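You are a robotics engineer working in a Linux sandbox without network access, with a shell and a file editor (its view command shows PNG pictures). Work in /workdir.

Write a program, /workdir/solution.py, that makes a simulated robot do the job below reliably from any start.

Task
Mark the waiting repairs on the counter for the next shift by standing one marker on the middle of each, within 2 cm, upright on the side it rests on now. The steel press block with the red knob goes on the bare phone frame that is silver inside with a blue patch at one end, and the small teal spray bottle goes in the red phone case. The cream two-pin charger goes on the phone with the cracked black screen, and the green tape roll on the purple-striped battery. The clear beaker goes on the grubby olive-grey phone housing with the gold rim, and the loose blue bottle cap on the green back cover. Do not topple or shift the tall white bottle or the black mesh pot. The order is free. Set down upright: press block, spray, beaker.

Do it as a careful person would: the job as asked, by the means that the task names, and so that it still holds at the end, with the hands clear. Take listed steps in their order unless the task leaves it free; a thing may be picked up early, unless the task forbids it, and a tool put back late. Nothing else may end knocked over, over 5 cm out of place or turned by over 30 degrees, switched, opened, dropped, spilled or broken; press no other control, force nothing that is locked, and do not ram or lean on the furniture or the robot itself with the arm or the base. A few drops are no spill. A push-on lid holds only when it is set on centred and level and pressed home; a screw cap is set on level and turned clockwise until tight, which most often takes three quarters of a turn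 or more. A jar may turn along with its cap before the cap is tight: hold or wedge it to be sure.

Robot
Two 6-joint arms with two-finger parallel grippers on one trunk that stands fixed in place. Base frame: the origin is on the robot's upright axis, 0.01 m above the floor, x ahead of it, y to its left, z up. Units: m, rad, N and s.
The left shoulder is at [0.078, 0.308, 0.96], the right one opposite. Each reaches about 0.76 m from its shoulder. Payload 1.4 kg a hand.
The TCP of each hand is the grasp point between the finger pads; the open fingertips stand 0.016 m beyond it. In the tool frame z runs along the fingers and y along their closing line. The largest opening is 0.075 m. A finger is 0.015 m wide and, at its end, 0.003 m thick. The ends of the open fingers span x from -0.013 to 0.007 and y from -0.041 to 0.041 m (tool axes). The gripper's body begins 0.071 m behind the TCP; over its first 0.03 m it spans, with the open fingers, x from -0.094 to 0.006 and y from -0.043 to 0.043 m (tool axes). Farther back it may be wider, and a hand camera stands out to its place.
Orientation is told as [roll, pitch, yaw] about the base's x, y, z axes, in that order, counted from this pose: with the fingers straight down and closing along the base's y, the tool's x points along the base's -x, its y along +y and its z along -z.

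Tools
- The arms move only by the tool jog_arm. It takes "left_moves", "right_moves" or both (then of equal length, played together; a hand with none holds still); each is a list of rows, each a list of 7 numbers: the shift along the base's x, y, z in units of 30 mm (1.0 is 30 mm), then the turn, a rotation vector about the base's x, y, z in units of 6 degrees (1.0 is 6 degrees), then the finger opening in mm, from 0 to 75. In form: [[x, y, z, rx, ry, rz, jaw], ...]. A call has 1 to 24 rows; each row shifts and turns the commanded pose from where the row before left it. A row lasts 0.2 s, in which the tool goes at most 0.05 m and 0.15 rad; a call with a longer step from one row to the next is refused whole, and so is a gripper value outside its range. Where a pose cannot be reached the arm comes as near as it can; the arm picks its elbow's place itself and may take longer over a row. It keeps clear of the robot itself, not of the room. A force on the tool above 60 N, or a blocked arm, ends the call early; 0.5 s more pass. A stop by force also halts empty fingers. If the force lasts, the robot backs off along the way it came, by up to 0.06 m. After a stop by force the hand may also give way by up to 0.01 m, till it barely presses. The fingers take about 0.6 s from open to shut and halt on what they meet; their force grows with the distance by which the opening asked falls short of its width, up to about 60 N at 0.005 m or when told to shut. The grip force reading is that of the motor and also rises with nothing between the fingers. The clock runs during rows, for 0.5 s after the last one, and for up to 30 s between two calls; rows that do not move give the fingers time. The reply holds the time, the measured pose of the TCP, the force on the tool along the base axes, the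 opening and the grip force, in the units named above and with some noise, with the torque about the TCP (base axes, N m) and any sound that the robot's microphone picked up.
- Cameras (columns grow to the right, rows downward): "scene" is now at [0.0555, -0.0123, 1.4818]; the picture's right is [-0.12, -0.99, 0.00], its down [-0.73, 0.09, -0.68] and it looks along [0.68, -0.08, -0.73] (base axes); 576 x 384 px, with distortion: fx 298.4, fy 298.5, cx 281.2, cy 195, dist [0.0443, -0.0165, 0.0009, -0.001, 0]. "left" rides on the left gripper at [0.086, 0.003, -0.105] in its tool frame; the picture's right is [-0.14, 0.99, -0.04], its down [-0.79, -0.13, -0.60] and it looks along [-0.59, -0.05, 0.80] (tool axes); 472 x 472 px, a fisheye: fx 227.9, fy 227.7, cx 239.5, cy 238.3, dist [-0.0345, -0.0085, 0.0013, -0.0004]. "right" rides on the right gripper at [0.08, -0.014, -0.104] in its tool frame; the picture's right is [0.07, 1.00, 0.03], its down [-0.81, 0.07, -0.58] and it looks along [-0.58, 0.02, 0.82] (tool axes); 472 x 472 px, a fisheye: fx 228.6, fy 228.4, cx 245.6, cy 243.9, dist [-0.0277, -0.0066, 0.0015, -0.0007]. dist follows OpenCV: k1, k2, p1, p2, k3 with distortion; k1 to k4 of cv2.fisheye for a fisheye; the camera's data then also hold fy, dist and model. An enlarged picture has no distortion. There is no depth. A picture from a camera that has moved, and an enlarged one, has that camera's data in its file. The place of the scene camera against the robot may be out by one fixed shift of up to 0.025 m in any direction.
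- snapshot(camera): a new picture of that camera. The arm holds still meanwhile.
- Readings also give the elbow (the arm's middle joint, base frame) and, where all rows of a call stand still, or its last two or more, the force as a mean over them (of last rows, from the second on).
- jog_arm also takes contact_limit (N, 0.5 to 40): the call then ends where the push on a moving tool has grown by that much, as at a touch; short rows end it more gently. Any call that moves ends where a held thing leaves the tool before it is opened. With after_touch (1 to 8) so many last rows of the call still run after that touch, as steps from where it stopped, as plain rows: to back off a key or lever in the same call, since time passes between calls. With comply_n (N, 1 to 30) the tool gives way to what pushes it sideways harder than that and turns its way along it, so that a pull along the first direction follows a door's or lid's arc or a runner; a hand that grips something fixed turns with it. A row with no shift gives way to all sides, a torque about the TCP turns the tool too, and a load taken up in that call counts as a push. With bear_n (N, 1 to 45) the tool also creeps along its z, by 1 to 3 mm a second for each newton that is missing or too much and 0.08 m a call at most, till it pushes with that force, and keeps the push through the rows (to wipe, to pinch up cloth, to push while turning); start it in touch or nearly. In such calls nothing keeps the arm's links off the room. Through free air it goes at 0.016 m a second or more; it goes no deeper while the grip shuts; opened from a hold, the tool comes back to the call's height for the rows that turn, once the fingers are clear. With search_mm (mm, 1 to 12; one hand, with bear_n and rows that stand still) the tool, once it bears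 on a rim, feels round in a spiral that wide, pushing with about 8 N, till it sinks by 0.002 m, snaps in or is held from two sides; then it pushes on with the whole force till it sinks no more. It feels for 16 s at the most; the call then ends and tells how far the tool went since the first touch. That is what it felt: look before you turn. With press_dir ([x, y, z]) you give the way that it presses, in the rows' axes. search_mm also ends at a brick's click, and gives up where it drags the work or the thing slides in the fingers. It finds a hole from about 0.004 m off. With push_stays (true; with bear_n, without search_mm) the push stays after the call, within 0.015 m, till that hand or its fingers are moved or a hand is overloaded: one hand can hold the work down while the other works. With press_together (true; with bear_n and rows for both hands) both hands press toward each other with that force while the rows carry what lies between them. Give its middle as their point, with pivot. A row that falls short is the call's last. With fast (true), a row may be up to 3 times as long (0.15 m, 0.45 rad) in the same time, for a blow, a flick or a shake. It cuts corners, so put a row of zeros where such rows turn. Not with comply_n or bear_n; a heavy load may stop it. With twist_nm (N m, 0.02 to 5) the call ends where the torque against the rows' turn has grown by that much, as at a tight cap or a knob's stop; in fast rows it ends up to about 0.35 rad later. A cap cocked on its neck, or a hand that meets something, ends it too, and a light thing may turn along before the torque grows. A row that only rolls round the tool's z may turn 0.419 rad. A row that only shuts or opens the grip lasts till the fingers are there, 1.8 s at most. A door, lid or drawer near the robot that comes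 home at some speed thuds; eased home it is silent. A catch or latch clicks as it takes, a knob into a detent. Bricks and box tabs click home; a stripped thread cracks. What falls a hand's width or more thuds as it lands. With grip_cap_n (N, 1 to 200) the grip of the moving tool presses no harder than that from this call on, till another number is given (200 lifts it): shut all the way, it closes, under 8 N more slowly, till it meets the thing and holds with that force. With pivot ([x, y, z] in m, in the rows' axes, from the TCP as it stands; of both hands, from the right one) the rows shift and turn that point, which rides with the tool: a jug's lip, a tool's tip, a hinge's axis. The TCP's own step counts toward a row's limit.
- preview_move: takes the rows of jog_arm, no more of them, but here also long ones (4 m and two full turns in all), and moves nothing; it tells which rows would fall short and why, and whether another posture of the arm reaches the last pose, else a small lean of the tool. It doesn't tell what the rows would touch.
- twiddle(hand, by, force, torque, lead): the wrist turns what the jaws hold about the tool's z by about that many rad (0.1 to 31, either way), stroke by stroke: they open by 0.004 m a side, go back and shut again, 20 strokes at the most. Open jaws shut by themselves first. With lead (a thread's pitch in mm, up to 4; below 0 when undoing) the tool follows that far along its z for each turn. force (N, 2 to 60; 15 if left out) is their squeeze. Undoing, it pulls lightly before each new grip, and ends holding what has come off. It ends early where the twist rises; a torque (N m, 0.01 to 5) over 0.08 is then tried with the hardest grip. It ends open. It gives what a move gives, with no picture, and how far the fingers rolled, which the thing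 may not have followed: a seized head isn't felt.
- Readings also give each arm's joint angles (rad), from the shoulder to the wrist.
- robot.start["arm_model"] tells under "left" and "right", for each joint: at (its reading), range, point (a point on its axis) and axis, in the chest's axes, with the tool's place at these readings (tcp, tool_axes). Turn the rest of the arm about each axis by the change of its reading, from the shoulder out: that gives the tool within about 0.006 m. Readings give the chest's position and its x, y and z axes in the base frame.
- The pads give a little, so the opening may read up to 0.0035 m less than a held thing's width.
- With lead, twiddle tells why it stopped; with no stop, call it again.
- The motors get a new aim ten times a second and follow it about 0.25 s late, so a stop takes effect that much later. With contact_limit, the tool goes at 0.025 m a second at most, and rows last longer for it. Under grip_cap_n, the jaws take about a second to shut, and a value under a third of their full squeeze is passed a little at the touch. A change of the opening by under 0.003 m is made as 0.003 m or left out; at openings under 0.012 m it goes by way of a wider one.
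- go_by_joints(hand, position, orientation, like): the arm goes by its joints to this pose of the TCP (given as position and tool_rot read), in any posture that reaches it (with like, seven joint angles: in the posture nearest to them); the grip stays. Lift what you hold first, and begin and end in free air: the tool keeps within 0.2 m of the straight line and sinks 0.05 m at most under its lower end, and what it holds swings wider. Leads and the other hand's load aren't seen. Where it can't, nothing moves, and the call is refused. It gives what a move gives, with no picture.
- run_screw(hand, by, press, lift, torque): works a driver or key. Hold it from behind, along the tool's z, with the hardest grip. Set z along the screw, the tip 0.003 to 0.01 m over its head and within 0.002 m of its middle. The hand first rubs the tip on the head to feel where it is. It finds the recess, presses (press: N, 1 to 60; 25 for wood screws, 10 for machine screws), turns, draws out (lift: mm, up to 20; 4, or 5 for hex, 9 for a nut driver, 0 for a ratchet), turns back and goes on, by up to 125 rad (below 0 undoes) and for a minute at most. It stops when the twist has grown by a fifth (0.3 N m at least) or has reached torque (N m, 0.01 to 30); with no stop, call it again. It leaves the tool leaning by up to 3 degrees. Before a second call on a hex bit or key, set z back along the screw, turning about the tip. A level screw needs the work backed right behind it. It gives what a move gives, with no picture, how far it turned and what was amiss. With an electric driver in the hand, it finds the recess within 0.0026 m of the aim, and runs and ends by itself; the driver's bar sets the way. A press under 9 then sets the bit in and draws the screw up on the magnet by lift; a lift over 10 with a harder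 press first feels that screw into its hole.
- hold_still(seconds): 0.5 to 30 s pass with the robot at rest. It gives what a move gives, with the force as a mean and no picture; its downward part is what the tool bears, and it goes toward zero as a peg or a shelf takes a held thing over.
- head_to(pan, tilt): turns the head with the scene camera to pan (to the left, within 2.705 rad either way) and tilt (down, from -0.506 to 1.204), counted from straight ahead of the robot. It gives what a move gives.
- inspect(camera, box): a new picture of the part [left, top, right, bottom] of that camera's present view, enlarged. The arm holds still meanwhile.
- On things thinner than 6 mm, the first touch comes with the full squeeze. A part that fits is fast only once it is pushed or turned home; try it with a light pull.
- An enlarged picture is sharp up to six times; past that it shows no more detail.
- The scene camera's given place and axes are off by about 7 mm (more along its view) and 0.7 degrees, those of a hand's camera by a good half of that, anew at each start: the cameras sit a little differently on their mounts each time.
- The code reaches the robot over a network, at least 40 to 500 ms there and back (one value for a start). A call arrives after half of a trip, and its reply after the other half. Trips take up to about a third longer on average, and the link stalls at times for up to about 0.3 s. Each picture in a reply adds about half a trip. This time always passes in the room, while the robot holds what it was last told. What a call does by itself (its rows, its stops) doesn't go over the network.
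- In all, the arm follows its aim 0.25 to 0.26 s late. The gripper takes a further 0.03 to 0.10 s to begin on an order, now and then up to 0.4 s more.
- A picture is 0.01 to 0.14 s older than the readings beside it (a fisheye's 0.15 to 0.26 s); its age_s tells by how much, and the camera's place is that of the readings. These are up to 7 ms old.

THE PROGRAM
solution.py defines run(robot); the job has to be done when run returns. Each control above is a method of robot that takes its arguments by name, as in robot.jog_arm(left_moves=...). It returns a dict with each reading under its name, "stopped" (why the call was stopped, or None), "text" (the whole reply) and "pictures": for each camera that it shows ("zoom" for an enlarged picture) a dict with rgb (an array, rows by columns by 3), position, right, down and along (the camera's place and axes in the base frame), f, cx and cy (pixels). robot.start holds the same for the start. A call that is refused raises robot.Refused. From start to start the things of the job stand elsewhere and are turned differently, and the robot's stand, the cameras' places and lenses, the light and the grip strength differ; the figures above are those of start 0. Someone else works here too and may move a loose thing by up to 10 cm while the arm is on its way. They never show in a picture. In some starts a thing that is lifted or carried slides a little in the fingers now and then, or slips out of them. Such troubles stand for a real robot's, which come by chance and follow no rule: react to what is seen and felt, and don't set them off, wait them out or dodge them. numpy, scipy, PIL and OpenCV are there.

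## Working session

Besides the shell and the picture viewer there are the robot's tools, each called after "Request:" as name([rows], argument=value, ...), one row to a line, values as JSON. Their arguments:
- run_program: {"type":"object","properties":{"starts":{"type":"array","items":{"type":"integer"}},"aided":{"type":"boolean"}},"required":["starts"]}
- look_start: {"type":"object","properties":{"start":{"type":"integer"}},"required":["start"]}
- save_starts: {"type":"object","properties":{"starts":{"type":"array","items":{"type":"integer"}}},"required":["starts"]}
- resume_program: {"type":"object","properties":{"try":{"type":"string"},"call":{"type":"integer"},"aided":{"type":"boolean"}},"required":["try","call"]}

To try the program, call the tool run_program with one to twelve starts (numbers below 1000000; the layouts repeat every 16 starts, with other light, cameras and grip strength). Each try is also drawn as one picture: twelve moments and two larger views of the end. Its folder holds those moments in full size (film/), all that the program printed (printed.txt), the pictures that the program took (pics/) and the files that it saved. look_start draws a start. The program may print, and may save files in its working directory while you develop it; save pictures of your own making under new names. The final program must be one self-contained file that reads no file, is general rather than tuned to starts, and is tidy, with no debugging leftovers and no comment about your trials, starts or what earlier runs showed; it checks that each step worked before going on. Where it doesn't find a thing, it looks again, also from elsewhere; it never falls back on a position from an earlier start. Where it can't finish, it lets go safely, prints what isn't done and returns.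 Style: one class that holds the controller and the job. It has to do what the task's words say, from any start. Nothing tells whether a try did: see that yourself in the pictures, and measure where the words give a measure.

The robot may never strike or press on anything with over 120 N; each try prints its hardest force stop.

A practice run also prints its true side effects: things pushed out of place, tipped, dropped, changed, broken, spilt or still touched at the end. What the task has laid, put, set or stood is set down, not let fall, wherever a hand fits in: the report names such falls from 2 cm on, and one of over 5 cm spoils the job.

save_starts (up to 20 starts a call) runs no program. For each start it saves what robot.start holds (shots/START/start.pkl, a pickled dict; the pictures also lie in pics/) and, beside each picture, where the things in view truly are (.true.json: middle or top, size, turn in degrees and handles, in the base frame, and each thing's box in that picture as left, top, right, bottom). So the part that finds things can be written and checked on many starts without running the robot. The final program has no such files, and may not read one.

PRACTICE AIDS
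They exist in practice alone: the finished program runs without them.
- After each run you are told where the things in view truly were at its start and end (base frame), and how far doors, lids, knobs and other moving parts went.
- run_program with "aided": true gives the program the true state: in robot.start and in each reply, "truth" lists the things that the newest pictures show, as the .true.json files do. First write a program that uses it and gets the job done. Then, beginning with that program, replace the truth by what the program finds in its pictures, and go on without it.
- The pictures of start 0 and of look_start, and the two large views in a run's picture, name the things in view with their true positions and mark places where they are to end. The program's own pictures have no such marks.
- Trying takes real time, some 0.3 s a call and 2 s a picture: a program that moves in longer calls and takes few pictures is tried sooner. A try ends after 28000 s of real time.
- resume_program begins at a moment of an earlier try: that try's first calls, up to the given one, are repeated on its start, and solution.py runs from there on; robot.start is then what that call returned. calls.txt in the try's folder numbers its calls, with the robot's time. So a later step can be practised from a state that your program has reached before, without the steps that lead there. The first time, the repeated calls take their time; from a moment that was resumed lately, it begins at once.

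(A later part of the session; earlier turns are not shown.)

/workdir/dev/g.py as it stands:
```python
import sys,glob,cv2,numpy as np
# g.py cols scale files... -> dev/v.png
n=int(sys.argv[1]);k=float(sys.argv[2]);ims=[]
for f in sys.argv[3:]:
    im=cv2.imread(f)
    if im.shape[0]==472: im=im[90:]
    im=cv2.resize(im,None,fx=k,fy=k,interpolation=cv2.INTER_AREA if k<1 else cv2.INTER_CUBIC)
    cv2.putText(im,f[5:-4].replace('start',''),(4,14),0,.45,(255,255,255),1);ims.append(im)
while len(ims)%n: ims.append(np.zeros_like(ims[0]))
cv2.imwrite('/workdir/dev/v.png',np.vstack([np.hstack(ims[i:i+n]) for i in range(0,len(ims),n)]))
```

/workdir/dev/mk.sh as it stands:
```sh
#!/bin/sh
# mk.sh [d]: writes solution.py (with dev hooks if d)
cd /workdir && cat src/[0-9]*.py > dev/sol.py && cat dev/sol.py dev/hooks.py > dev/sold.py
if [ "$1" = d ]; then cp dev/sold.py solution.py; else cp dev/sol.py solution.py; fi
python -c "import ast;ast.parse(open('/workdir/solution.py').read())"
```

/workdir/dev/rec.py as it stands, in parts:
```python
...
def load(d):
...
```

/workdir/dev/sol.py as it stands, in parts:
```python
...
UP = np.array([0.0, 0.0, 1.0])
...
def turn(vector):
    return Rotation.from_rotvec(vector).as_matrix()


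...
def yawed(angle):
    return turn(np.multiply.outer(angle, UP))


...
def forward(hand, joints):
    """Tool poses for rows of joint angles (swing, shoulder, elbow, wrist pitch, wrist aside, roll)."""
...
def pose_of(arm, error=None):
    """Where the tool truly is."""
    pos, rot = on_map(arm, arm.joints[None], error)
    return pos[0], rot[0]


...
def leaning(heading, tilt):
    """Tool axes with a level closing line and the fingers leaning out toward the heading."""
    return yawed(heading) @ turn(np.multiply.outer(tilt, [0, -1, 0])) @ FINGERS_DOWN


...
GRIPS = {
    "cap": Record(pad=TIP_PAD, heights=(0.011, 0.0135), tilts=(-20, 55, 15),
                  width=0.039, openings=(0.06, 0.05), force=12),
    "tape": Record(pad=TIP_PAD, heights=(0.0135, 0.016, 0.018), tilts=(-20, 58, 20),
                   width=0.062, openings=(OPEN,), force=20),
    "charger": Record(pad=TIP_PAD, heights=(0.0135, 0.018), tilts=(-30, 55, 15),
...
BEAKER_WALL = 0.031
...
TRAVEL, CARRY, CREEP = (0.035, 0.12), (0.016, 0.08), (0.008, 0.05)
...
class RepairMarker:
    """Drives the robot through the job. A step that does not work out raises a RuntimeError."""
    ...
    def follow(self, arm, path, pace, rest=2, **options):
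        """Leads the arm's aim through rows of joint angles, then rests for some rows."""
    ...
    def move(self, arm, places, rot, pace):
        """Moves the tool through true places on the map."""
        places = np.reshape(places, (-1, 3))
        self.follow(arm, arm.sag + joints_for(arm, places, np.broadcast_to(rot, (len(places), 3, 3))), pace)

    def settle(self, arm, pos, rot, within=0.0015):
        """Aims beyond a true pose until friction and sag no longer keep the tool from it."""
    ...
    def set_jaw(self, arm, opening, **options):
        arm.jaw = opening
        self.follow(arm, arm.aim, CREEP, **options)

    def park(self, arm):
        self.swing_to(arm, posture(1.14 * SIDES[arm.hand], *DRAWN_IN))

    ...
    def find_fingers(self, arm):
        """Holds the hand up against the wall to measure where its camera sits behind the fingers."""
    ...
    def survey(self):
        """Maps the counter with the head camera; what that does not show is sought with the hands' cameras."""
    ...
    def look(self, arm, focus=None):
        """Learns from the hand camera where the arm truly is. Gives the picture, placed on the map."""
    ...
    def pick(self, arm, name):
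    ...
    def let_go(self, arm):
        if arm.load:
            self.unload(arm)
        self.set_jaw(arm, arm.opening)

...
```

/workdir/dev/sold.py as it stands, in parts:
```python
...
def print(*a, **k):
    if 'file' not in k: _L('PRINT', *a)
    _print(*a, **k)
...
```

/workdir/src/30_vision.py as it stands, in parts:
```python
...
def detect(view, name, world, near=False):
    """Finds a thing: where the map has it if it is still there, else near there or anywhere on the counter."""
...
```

View /workdir/dev/v.png

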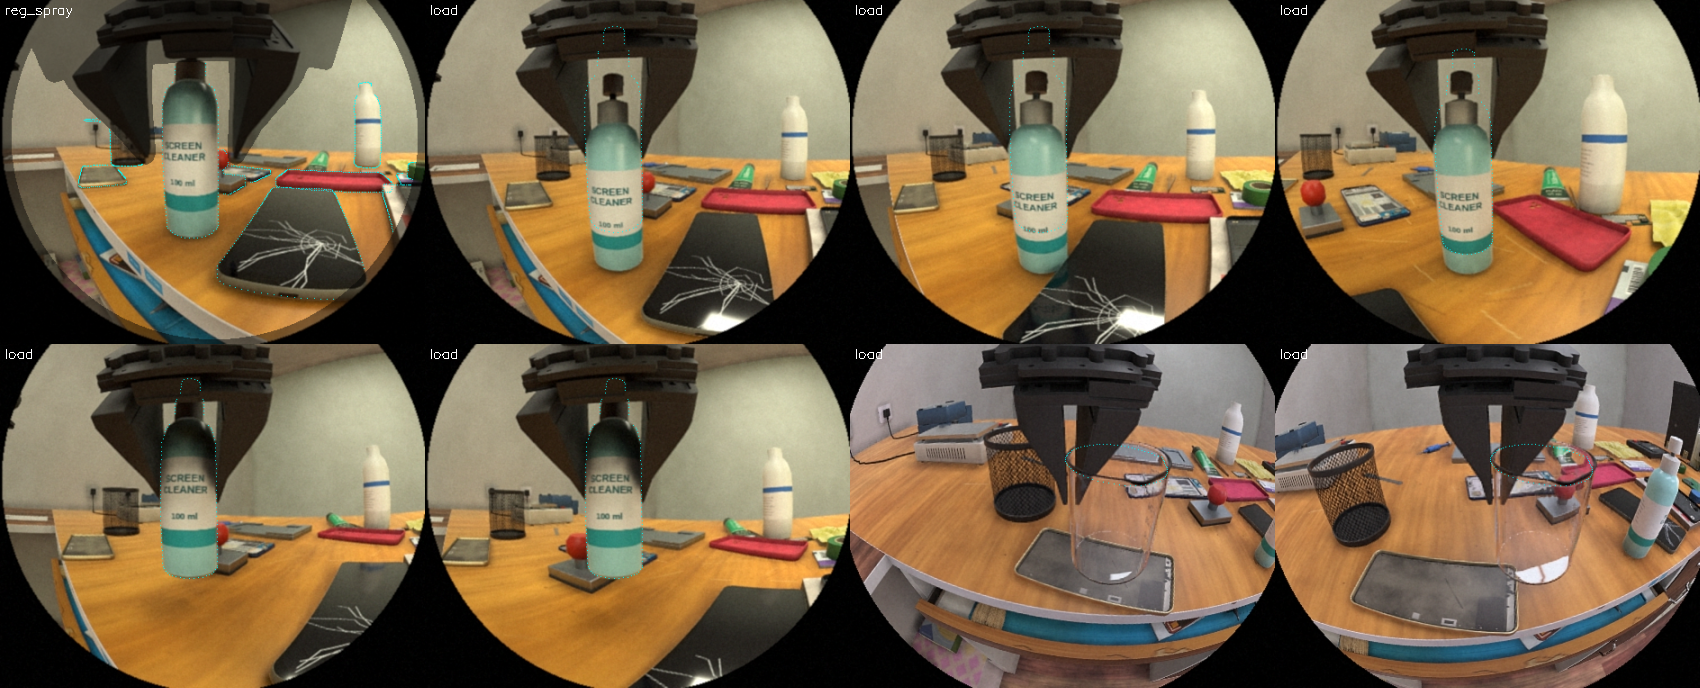

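```bash
cd /workdir/runs/016_start64 && ls pics | sed -n 14,40p | tr '\n' ' '; ls film; sed -n 45,64p calls.txt | cut -c1-160
```

```text
013_zoom.png 014_zoom.json 014_zoom.png 015_zoom.json 015_zoom.png 016_zoom.json 016_zoom.png 017_zoom.json 017_zoom.png 021_left.json 021_left.png 024_left.json 024_left.png 027_left.json 027_left.png 031_left.json 031_left.png 040_left.json 040_left.png 045_left.json 045_left.png 048_left.json 048_left.png 050_left.json 050_left.png 068_zoom.json 068_zoom.png 00_0s.png
01_64s.png
02_120s.png
03_226s.png
04_364s.png
05_558s.png
06_815s.png
07_1007s.png
08_1245s.png
09_1627s.png
10_2012s.png
11_2440s.png
45 89.2 s jog_arm
46 90.5 s jog_arm
47 91.7 s jog_arm
48 93.0 s jog_arm
49 94.2 s jog_arm
50 95.9 s jog_arm
51 98.7 s jog_arm
52 100.6 s jog_arm
53 102.4 s go_by_joints
54 102.8 s inspect
55 103.3 s inspect
56 103.8 s inspect
57 104.3 s inspect
58 104.8 s inspect
59 105.3 s inspect
60 110.3 s go_by_joints
61 112.2 s jog_arm
62 112.5 s snapshot
63 120.3 s go_by_joints
64 122.3 s go_by_joints
```

```bash
cd /workdir/runs/016_start64 && python ../../dev/g.py 3 0.8 pics/068_zoom.png pics/069_zoom.png film/01_64s.png film/02_120s.png o062_reg_None.png
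```

```text
Traceback (most recent call last):
  File "/workdir/runs/016_start64/../../dev/g.py", line 10, in <module>
    cv2.imwrite('/workdir/dev/v.png',np.vstack([np.hstack(ims[i:i+n]) for i in range(0,len(ims),n)]))
                                                ~~~~~~~~~^^^^^^^^^^^^
ValueError: all the input array dimensions except for the concatenation axis must match exactly, but along dimension 0, the array at index 0 has size 307 and the array at index 2 has size 320
```

View /workdir/dev/v.png

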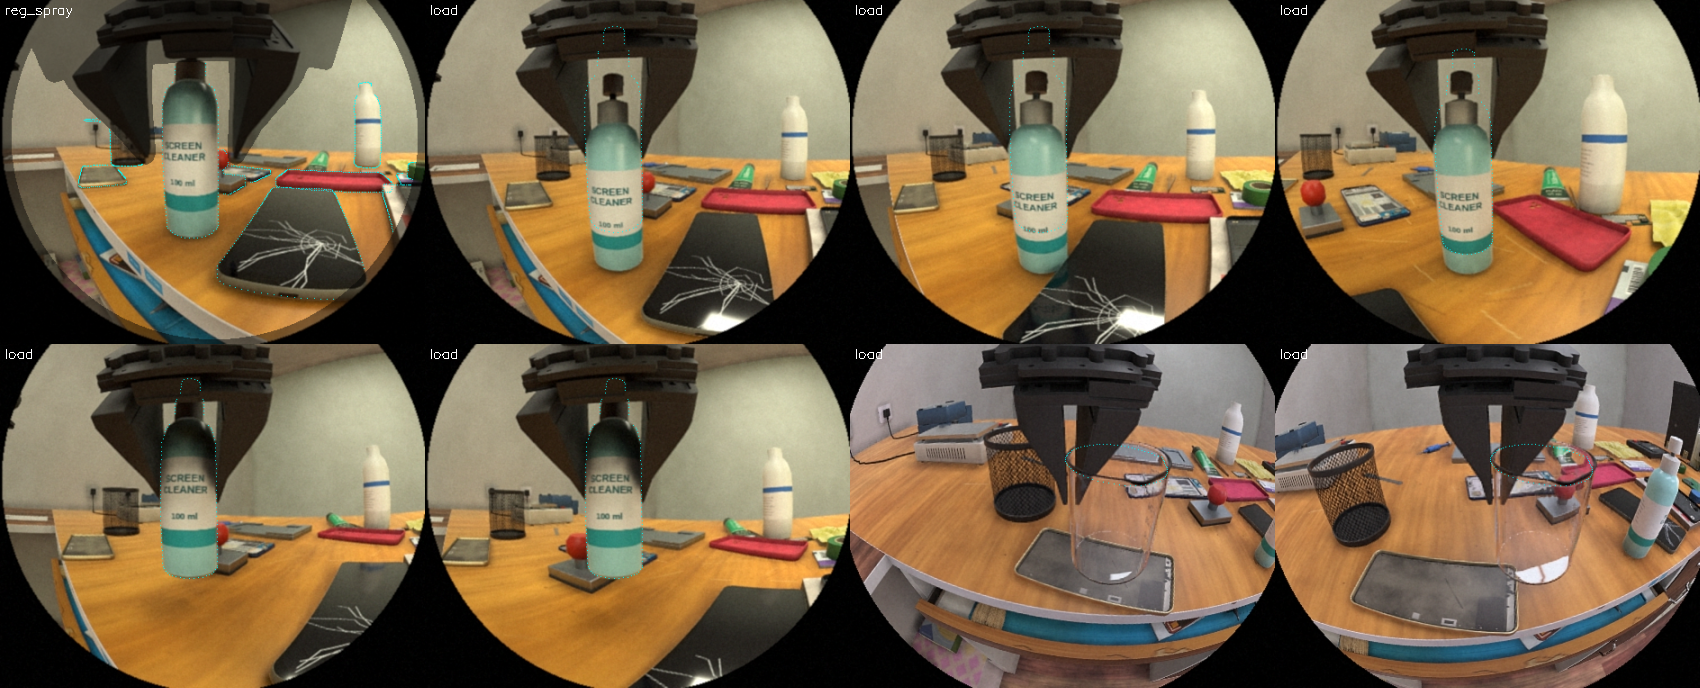

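```bash
cd /workdir && cat > dev/g.py <<'E'
import sys,cv2,numpy as np,os
n=int(sys.argv[1]);s=float(sys.argv[2]);ims=[]
for f in sys.argv[3:]:
    im=cv2.resize(cv2.imread(f),None,fx=s,fy=s,interpolation=cv2.INTER_AREA if s<1 else cv2.INTER_CUBIC)
    cv2.putText(im,os.path.basename(f)[:-4],(2,14),1,1,(255,255,255));ims.append(im)
H=max(i.shape[0] for i in ims);W=max(i.shape[1] for i in ims)
ims=[np.pad(i,((0,H-i.shape[0]),(0,W-i.shape[1]),(0,0))) for i in ims]
while len(ims)%n: ims.append(ims[0]*0)
cv2.imwrite('/workdir/dev/v.png',np.vstack([np.hstack(ims[i:i+n]) for i in range(0,len(ims),n)]))
E
cd runs/016_start64 && python ../../dev/g.py 3 0.8 pics/068_zoom.png pics/069_zoom.png film/01_64s.png film/02_120s.png o062_reg_None.png
```

```text
(no output)
```

View /workdir/dev/v.png

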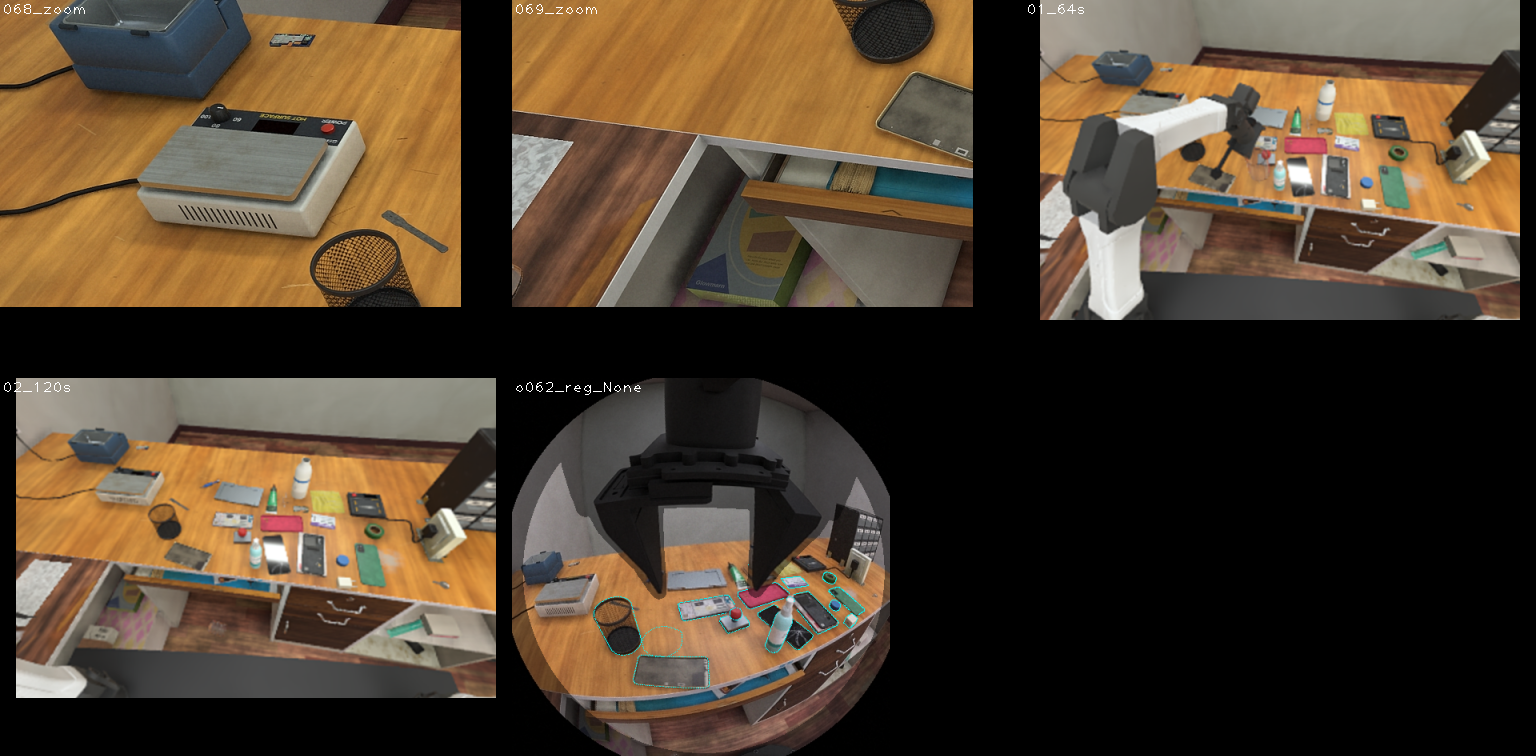

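```bash
cd /workdir && for s in 67 71 74; do echo == $s; awk '/PICK beaker/{p=1} /WITHDRAW/{p=0} p' runs/016_start$s/log.txt | grep -E "PICK|PRINT|  load|SLIDE" | sed -E 's/at\[.*\] w/ w/; s/F\[.*\] el/el/' | cut -c1-150; done; echo; for d in runs/01[1-5]*; do echo -n "$d "; awk '/PICK beaker/{p=1} /WITHDRAW/{p=0} p' $d/log.txt | grep -E "  load" | head -1 | sed -E 's/at\[.*\] w/ w/; s/F\[.*\] el/el/' | cut -c1-150; done; cd runs/016_start64; python - <<'E'
import cv2,numpy as np
ims=[cv2.resize(cv2.imread(f)[60:340,130:380],None,fx=2,fy=2,interpolation=cv2.INTER_CUBIC) for f in ('o025_reg_beaker.png','o032_load.png','o036_load.png')]
cv2.imwrite('/workdir/dev/v.png',np.hstack(ims))
E
```

```text
== 67
[15] PICK beaker
[31]   load l  w5.8 g23.7 el1.30 foot31.1 tilt0.4 TRUE foot 30 tilt 5
[32] PRINT FAULT drop
[34] PRINT beaker: it slipped out of the fingers
[44] PICK beaker
[58] PRINT FAULT shift [-21.7  55.9   0. ]
[59]   load l  w5.6 g23.9 el1.58 foot32.1 tilt0.4 TRUE foot 30 tilt 3
[61]   load l  w5.6 g24.3 el1.65 foot24.6 tilt1.0 TRUE foot 23 tilt 3
[63]   load l  w5.6 g23.7 el1.40 foot29.9 tilt0.2 TRUE foot 27 tilt 2
== 71
[15] PICK beaker
[26] PRINT beaker: something has been moved
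[35] PICK beaker
[50]   load l  w6.3 g30.4 el1.89 foot32.9 tilt0.2 TRUE foot 31 tilt 4
[51] PRINT FAULT drop
[54]   SLIDE 27.0
[54]   load l  w3.6 g22.7 el1.89 foot2.9 tilt0.6 TRUE foot 0 tilt 0
[55] PRINT FAULT shift [ 29.5 -52.2   0. ]
[56]   load l  w3.6 g22.4 el1.82 foot20.7 tilt0.3 TRUE foot 15 tilt 2
[58]   load l  w3.6 g21.7 el1.76 foot27.3 tilt0.5 TRUE foot 21 tilt 3
[60]   load l  w3.6 g22.0 el1.65 foot27.5 tilt0.6 TRUE foot 22 tilt 3
[62]   load l  w3.6 g22.1 el1.53 foot29.0 tilt0.5 TRUE foot 23 tilt 3
== 74
[15] PICK beaker
[32]   load l  w6.2 g35.5 el1.92 foot32.6 tilt0.6 TRUE foot 32 tilt 4
[33] PRINT FAULT drop
[36]   SLIDE 28.5
[36]   load l  w2.9 g24.2 el1.90 foot3.9 tilt1.1 TRUE foot -1 tilt 2
[37] PRINT FAULT shift [-17.2 -57.5   0. ]
[38]   load l  w2.9 g23.5 el1.84 foot22.3 tilt0.4 TRUE foot 17 tilt 2
[40]   load l  w2.9 g23.3 el1.75 foot27.6 tilt0.5 TRUE foot 24 tilt 2

runs/011_start1 [36]   load l  w5.6 g22.7 el1.38 foot29.9 tilt0.2 TRUE foot 26 tilt 2
runs/011_start9 [33]   load l  w5.8 g20.6 el1.43 foot30.4 tilt0.3 TRUE foot 29 tilt 3
runs/012_start4 [35]   load l  w5.9 g21.3 el1.61 foot31.1 tilt0.1 TRUE foot 29 tilt 3
runs/012_start9 [33]   load l  w5.8 g20.8 el1.41 foot32.7 tilt0.3 TRUE foot 30 tilt 3
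runs/013_start4 runs/014_start10 [31]   load l  w5.9 g42.2 el1.91 foot32.9 tilt0.8 TRUE foot 29 tilt 4
runs/014_start11 [32]   load l  w5.5 g21.4 el1.59 foot32.1 tilt0.2 TRUE foot 27 tilt 3
runs/014_start12 [31]   load l  w5.7 g23.1 el1.80 foot32.5 tilt0.1 TRUE foot 31 tilt 2
runs/014_start13 [35]   load l  w6.1 g37.7 el1.59 foot28.2 tilt0.7 TRUE foot 27 tilt 3
runs/014_start14 [30]   load l  w6.2 g31.5 el1.66 foot31.7 tilt0.3 TRUE foot 30 tilt 1
runs/014_start15 [32]   load l  w6.2 g46.6 el1.45 foot32.1 tilt0.5 TRUE foot 30 tilt 5
runs/014_start5 [48]   load l  w6.2 g23.4 el1.25 foot33.8 tilt0.7 TRUE foot 30 tilt 3
runs/015_start32 [33]   load l  w5.9 g24.3 el1.49 foot32.5 tilt0.5 TRUE foot 32 tilt 4
runs/015_start34 [33]   load l  w5.8 g21.5 el1.79 foot32.0 tilt0.8 TRUE foot 32 tilt 4
runs/015_start35 [30]   load l  w6.1 g24.2 el1.61 foot28.6 tilt0.5 TRUE foot 28 tilt 4
runs/015_start38 [38]   load l  w8.6 g38.1 el1.67 foot33.1 tilt0.3 TRUE foot 32 tilt 1
runs/015_start39 [31]   load l  w6.0 g23.8 el1.89 foot31.5 tilt0.1 TRUE foot 30 tilt 4
runs/015_start40 [47]   load l  w6.1 g45.2 el1.84 foot29.3 tilt0.3 TRUE foot 28 tilt 3
runs/015_start49 [31]   load l  w6.0 g21.4 el1.38 foot30.8 tilt0.3 TRUE foot 30 tilt 3
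runs/015_start52 [48]   load l  w5.8 g21.2 el1.66 foot30.9 tilt0.1 TRUE foot 30 tilt 2awk: fatal: cannot open file `runs/013_start4/log.txt' for reading: No such file or directory
```

View /workdir/dev/v.png

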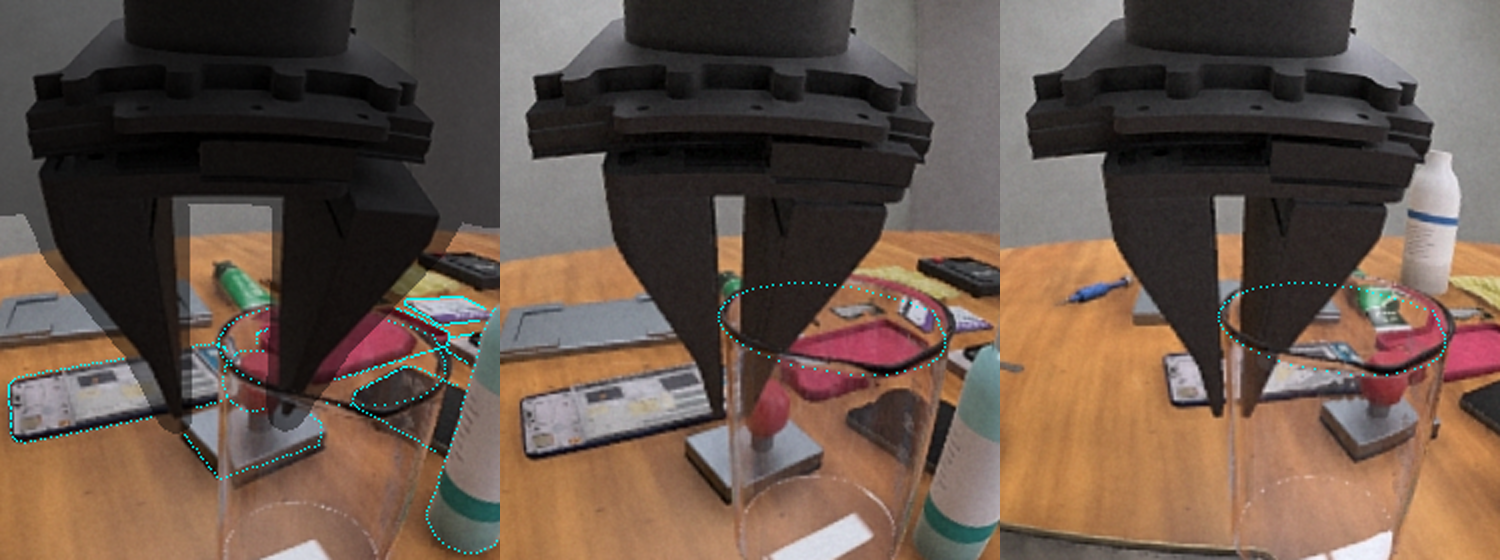

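```bash
cd /workdir && cat > solution.py <<'E'
import numpy as np, cv2
def run(robot):
    n=[0]
    def go(rows, tag, **k):
        r=robot.jog_arm(left_moves=rows, **k)
        s=robot.snapshot(camera='left'); n[0]+=1
        cv2.imwrite(f'e{n[0]:02d}_{tag}.png', s['pictures']['left']['rgb'][::-1,::-1,::-1])
        t=[t for t in s['truth'] if t['name']=='lab beaker']
        print(tag, r['left_position'], r['left_gripper_width'], r['left_grip_force'], t and (t[0]['centre'], t[0]['foot_top_z'], t[0].get('tilt'), t[0].get('yaw')))
    go([[0,0,0,0,0,0,0]]*1,'held')
    go([[0,0,0,0,0,0,32]]*3,'open')
    go([[0,0,0.25,0,0,0,32]]*3+[[0,0,0,0,0,0,32]]*2,'up')
    z=robot.inspect(camera='left',box=[120,190,280,350]); cv2.imwrite('z1.png', z['pictures']['zoom']['rgb'][::-1,::-1,::-1])
    go([[0,0,-0.25,0,0,0,32]]*3+[[0,0,0,0,0,0,32]]*2,'down')
    go([[0,0,0,0,0,0,60]]*3,'open60')
    go([[0,0,0.25,0,0,0,60]]*3+[[0,0,0,0,0,0,60]]*2,'up')
    go([[0,0,-0.25,0,0,0,60]]*3+[[0,0,0,0,0,0,60]]*2,'down')
    go([[0,0,0,0,0,0,75]]*3,'open75')
    go([[0,0,0.25,0,0,0,75]]*3+[[0,0,0,0,0,0,75]]*2,'up')
E
```

```text
(no output)
```

Request:
resume_program(try="016_start64", call=49, aided=true)

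```text
start 64: the program ran to its end; ended at 115 s after 19 calls; force stops 0; side effects: the hand isn't clear of beaker; picture: runs/017_start64/film.png
truly, at the start (base frame, m): display press block middle [0.553, 0.067, 0.815], turned -86.0 degrees; blue phone frame middle [0.637, 0.111, 0.794], turned -3.0 degrees; water bottle cap middle [0.474, -0.28, 0.798], turned -132.0 degrees; phone back cover middle [0.47, -0.368, 0.793], turned -95.0 degrees; insulating tape middle [0.607, -0.419, 0.8], turned 8.0 degrees; purple-striped phone battery middle [0.652, -0.242, 0.793], turned -10.0 degrees; phone charger middle [0.389, -0.275, 0.802], turned -91.0 degrees; cracked phone middle [0.489, -0.055, 0.795], turned -80.0 degrees; screen cleaner spray middle [0.446, 0.016, 0.852], turned 116.0 degrees; phone case middle [0.63, -0.079, 0.795], turned 1.0 degrees; lab beaker middle [0.473, 0.09, 0.838], turned -23.0 degrees; old phone housing middle [0.462, 0.248, 0.794], turned -17.0 degrees; distilled water bottle middle [0.803, -0.157, 0.878], turned -151.0 degrees; pen pot middle [0.574, 0.345, 0.842], turned 15.0 degrees; spray button middle [0.446, 0.016, 0.925], slid to -0.0 (shut 0.0, open 0.005); phone back cover middle [0.494, -0.183, 0.805], turned 82.0 degrees
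truly, at the end (base frame, m): display press block middle [0.553, 0.067, 0.815], turned -86.0 degrees; blue phone frame middle [0.637, 0.111, 0.794], turned -3.0 degrees; water bottle cap middle [0.474, -0.28, 0.798], turned -132.0 degrees; phone back cover middle [0.47, -0.368, 0.793], turned -95.0 degrees; insulating tape middle [0.607, -0.419, 0.8], turned 8.0 degrees; purple-striped phone battery middle [0.652, -0.242, 0.793], turned -10.0 degrees; phone charger middle [0.389, -0.275, 0.802], turned -91.0 degrees; cracked phone middle [0.489, -0.055, 0.795], turned -80.0 degrees; screen cleaner spray middle [0.446, 0.016, 0.852], turned 116.0 degrees; phone case middle [0.63, -0.079, 0.795], turned 1.0 degrees; lab beaker middle [0.456, 0.234, 0.841], turned 3.0 degrees; old phone housing middle [0.462, 0.248, 0.794], turned -18.0 degrees; distilled water bottle middle [0.803, -0.157, 0.878], turned -151.0 degrees; pen pot middle [0.574, 0.345, 0.842], turned 15.0 degrees; dusting brush middle [0.518, 0.374, 0.702], turned 178.0 degrees; display packing pad middle [0.497, 0.141, 0.697], turned -76.0 degrees
truly, parts that move: spray button slides from 0 (shut) to 5 (open) mm: -0 at the start, -0 to -0 on the way, -0 at the end
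held [0.4636, 0.2773, 0.8755] 0.006 33.0 ([0.469, 0.245, 0.845], [0.794, 0.895], 4, 9.0)
open [0.4645, 0.2771, 0.8758] 0.0319 0.0 ([0.471, 0.232, 0.845], [0.794, 0.896], 4, 9.0)
up [0.4587, 0.2779, 0.8856] 0.0319 0.0 ([0.464, 0.233, 0.854], [0.804, 0.904], 3, 9.0)
down [0.4615, 0.2775, 0.8772] 0.0319 0.1 ([0.468, 0.233, 0.846], [0.796, 0.896], 4, 9.0)
open60 [0.4619, 0.2777, 0.8766] 0.06 0.0 ([0.47, 0.22, 0.845], [0.795, 0.895], 3, 9.0)
up [0.4618, 0.2774, 0.8889] 0.06 0.2 ([0.454, 0.233, 0.841], [0.793, 0.888], 0, 4.0)
down [0.4651, 0.2774, 0.8805] 0.06 0.0 ([0.456, 0.234, 0.841], [0.793, 0.888], 0, 3.0)
open75 [0.4643, 0.2774, 0.8792] 0.075 0.0 ([0.456, 0.234, 0.841], [0.793, 0.888], 0, 3.0)
up [0.4605, 0.2775, 0.8892] 0.075 0.0 ([0.456, 0.234, 0.841], [0.793, 0.888], 0, 3.0)
```

```bash
cd /workdir/runs/017_start64 && python ../../dev/g.py 3 1 e03_up.png z1.png e06_up.png
```

```text
(no output)
```

View /workdir/dev/v.png

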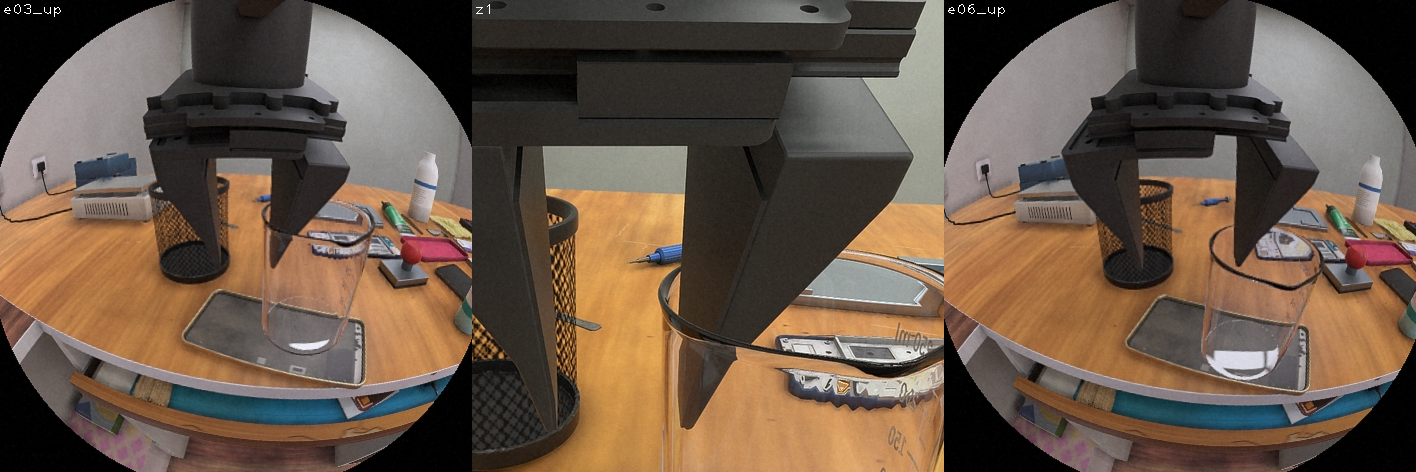

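```bash
cd /workdir && sh dev/mk.sh && cat > dev/exp_stick.py <<'E'

def run(robot):
    me = RepairMarker(robot); rng = np.random.default_rng(int(robot.start['left_position'][0] * 1e5))
    T = {}
    snap = robot.snapshot
    class Tap:
        Refused = robot.Refused; start = robot.start
        def __getattr__(s, n):
            def call(**k):
                r = getattr(robot, n)(**k)
                for t in r.get('truth') or []:
                    if t['name'] == 'lab beaker' and n == 'snapshot': T['b'] = t
                if n == 'jog_arm': T['r'] = r
                return r
            return call
    me.robot = Tap()
    arm = me.arms[0]
    me.find_fingers(arm); me.park(me.arms[1]); robot.head_to(pan=0.05, tilt=0.92); me.survey()
    me.pick(arm, 'beaker')
    side = -np.sign(arm.load.pos[1]); R = pose_of(arm)[1]; h0 = np.arctan2(-R[0, 1], R[1, 1])
    me.let_go(arm)
    def off():
        p, R = forward('left', arm.joints[None]); return float((np.array(T['b']['centre']) - p[0]) @ R[0][:, 1] * -side)
    def relook():
        v = me.look(arm); b = me.world.things['beaker']
        t = detect(v, 'beaker', me.world, near=True)
        if t: me.world.things['beaker'] = t
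    relook()
    for trial in range(50):
        F = rng.choice([9, 14, 22, 22]); H = rng.choice([0.079, 0.079, 0.087]); tilt = rng.uniform(8, 34); h = h0 + rng.uniform(-0.2, 0.2)
        b = me.world.things['beaker']; rot = leaning(h, np.radians(tilt))
        pos = b.pos + b.scale * (H * UP + side * BEAKER_WALL * rot[:, 1]) - rot @ GRIPS['beaker'].pad
        me.move(arm, pos, rot, CREEP); me.settle(arm, pos, rot, 0.003)
        me.set_jaw(arm, 0, rest=3, grip_cap_n=float(F)); w = arm.width; g = T['r']['left_grip_force']
        me.move(arm, pos + 0.028 * UP, rot, CREEP)
        me.robot.snapshot(camera='left'); tl = T['b'].get('tilt'); o1 = off(); z1 = T['b']['foot_top_z'][0]; up = pose_of(arm)[0][2] - pos[2]
        me.move(arm, pos - 0.003 * UP, rot, CREEP); me.follow(arm, arm.joints, CREEP, rest=1)
        me.set_jaw(arm, 0.032)
        relook(); o2 = off(); stuck = o2 - o1 > 0.009
        print(f'T {trial} F {F} H {H} tilt {tilt:.0f} w {w*1e3:.1f} g {g} lean {tl} slid {(up - z1 + T["b"]["foot_top_z"][0])*1e3:.0f} off {(o2-o1)*1e3:.1f} lean2 {T["b"].get("tilt")}', 'STUCK' if stuck else '', flush=True)
        for k in range(10):
            if not stuck: break
            s = rng.choice(['wide', 'press', 'pitch', 'yaw', 'flap', 'roll'])
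            p, R = pose_of(arm)
            if s == 'wide': me.set_jaw(arm, 0.056); me.set_jaw(arm, 0.032)
            if s == 'flap': me.set_jaw(arm, 0.014); me.set_jaw(arm, 0.032)
            if s == 'press': me.move(arm, p - 0.018 * UP, R, CREEP)
            for sg in (1, -1):
                if s == 'pitch': me.move(arm, p - 0.004 * UP, turn(sg * 0.12 * R[:, 1]) @ R, CREEP)
                if s == 'yaw': me.move(arm, p - 0.004 * UP, yawed(sg * 0.2) @ R, CREEP)
                if s == 'roll': me.move(arm, p - 0.004 * UP, turn(sg * 0.1 * np.cross(UP, R[:, 1])) @ R, CREEP)
            me.move(arm, p, R, CREEP)
            me.set_jaw(arm, 0.013); me.set_jaw(arm, 0.032)
            relook(); o2 = off(); stuck = o2 - o1 > 0.009
            print('   U', s, f'off {(o2-o1)*1e3:.1f} lean2 {T["b"].get("tilt")}', 'still' if stuck else 'FREE', flush=True)
E
cat dev/exp_stick.py >> solution.py
```

```text
(no output)
```

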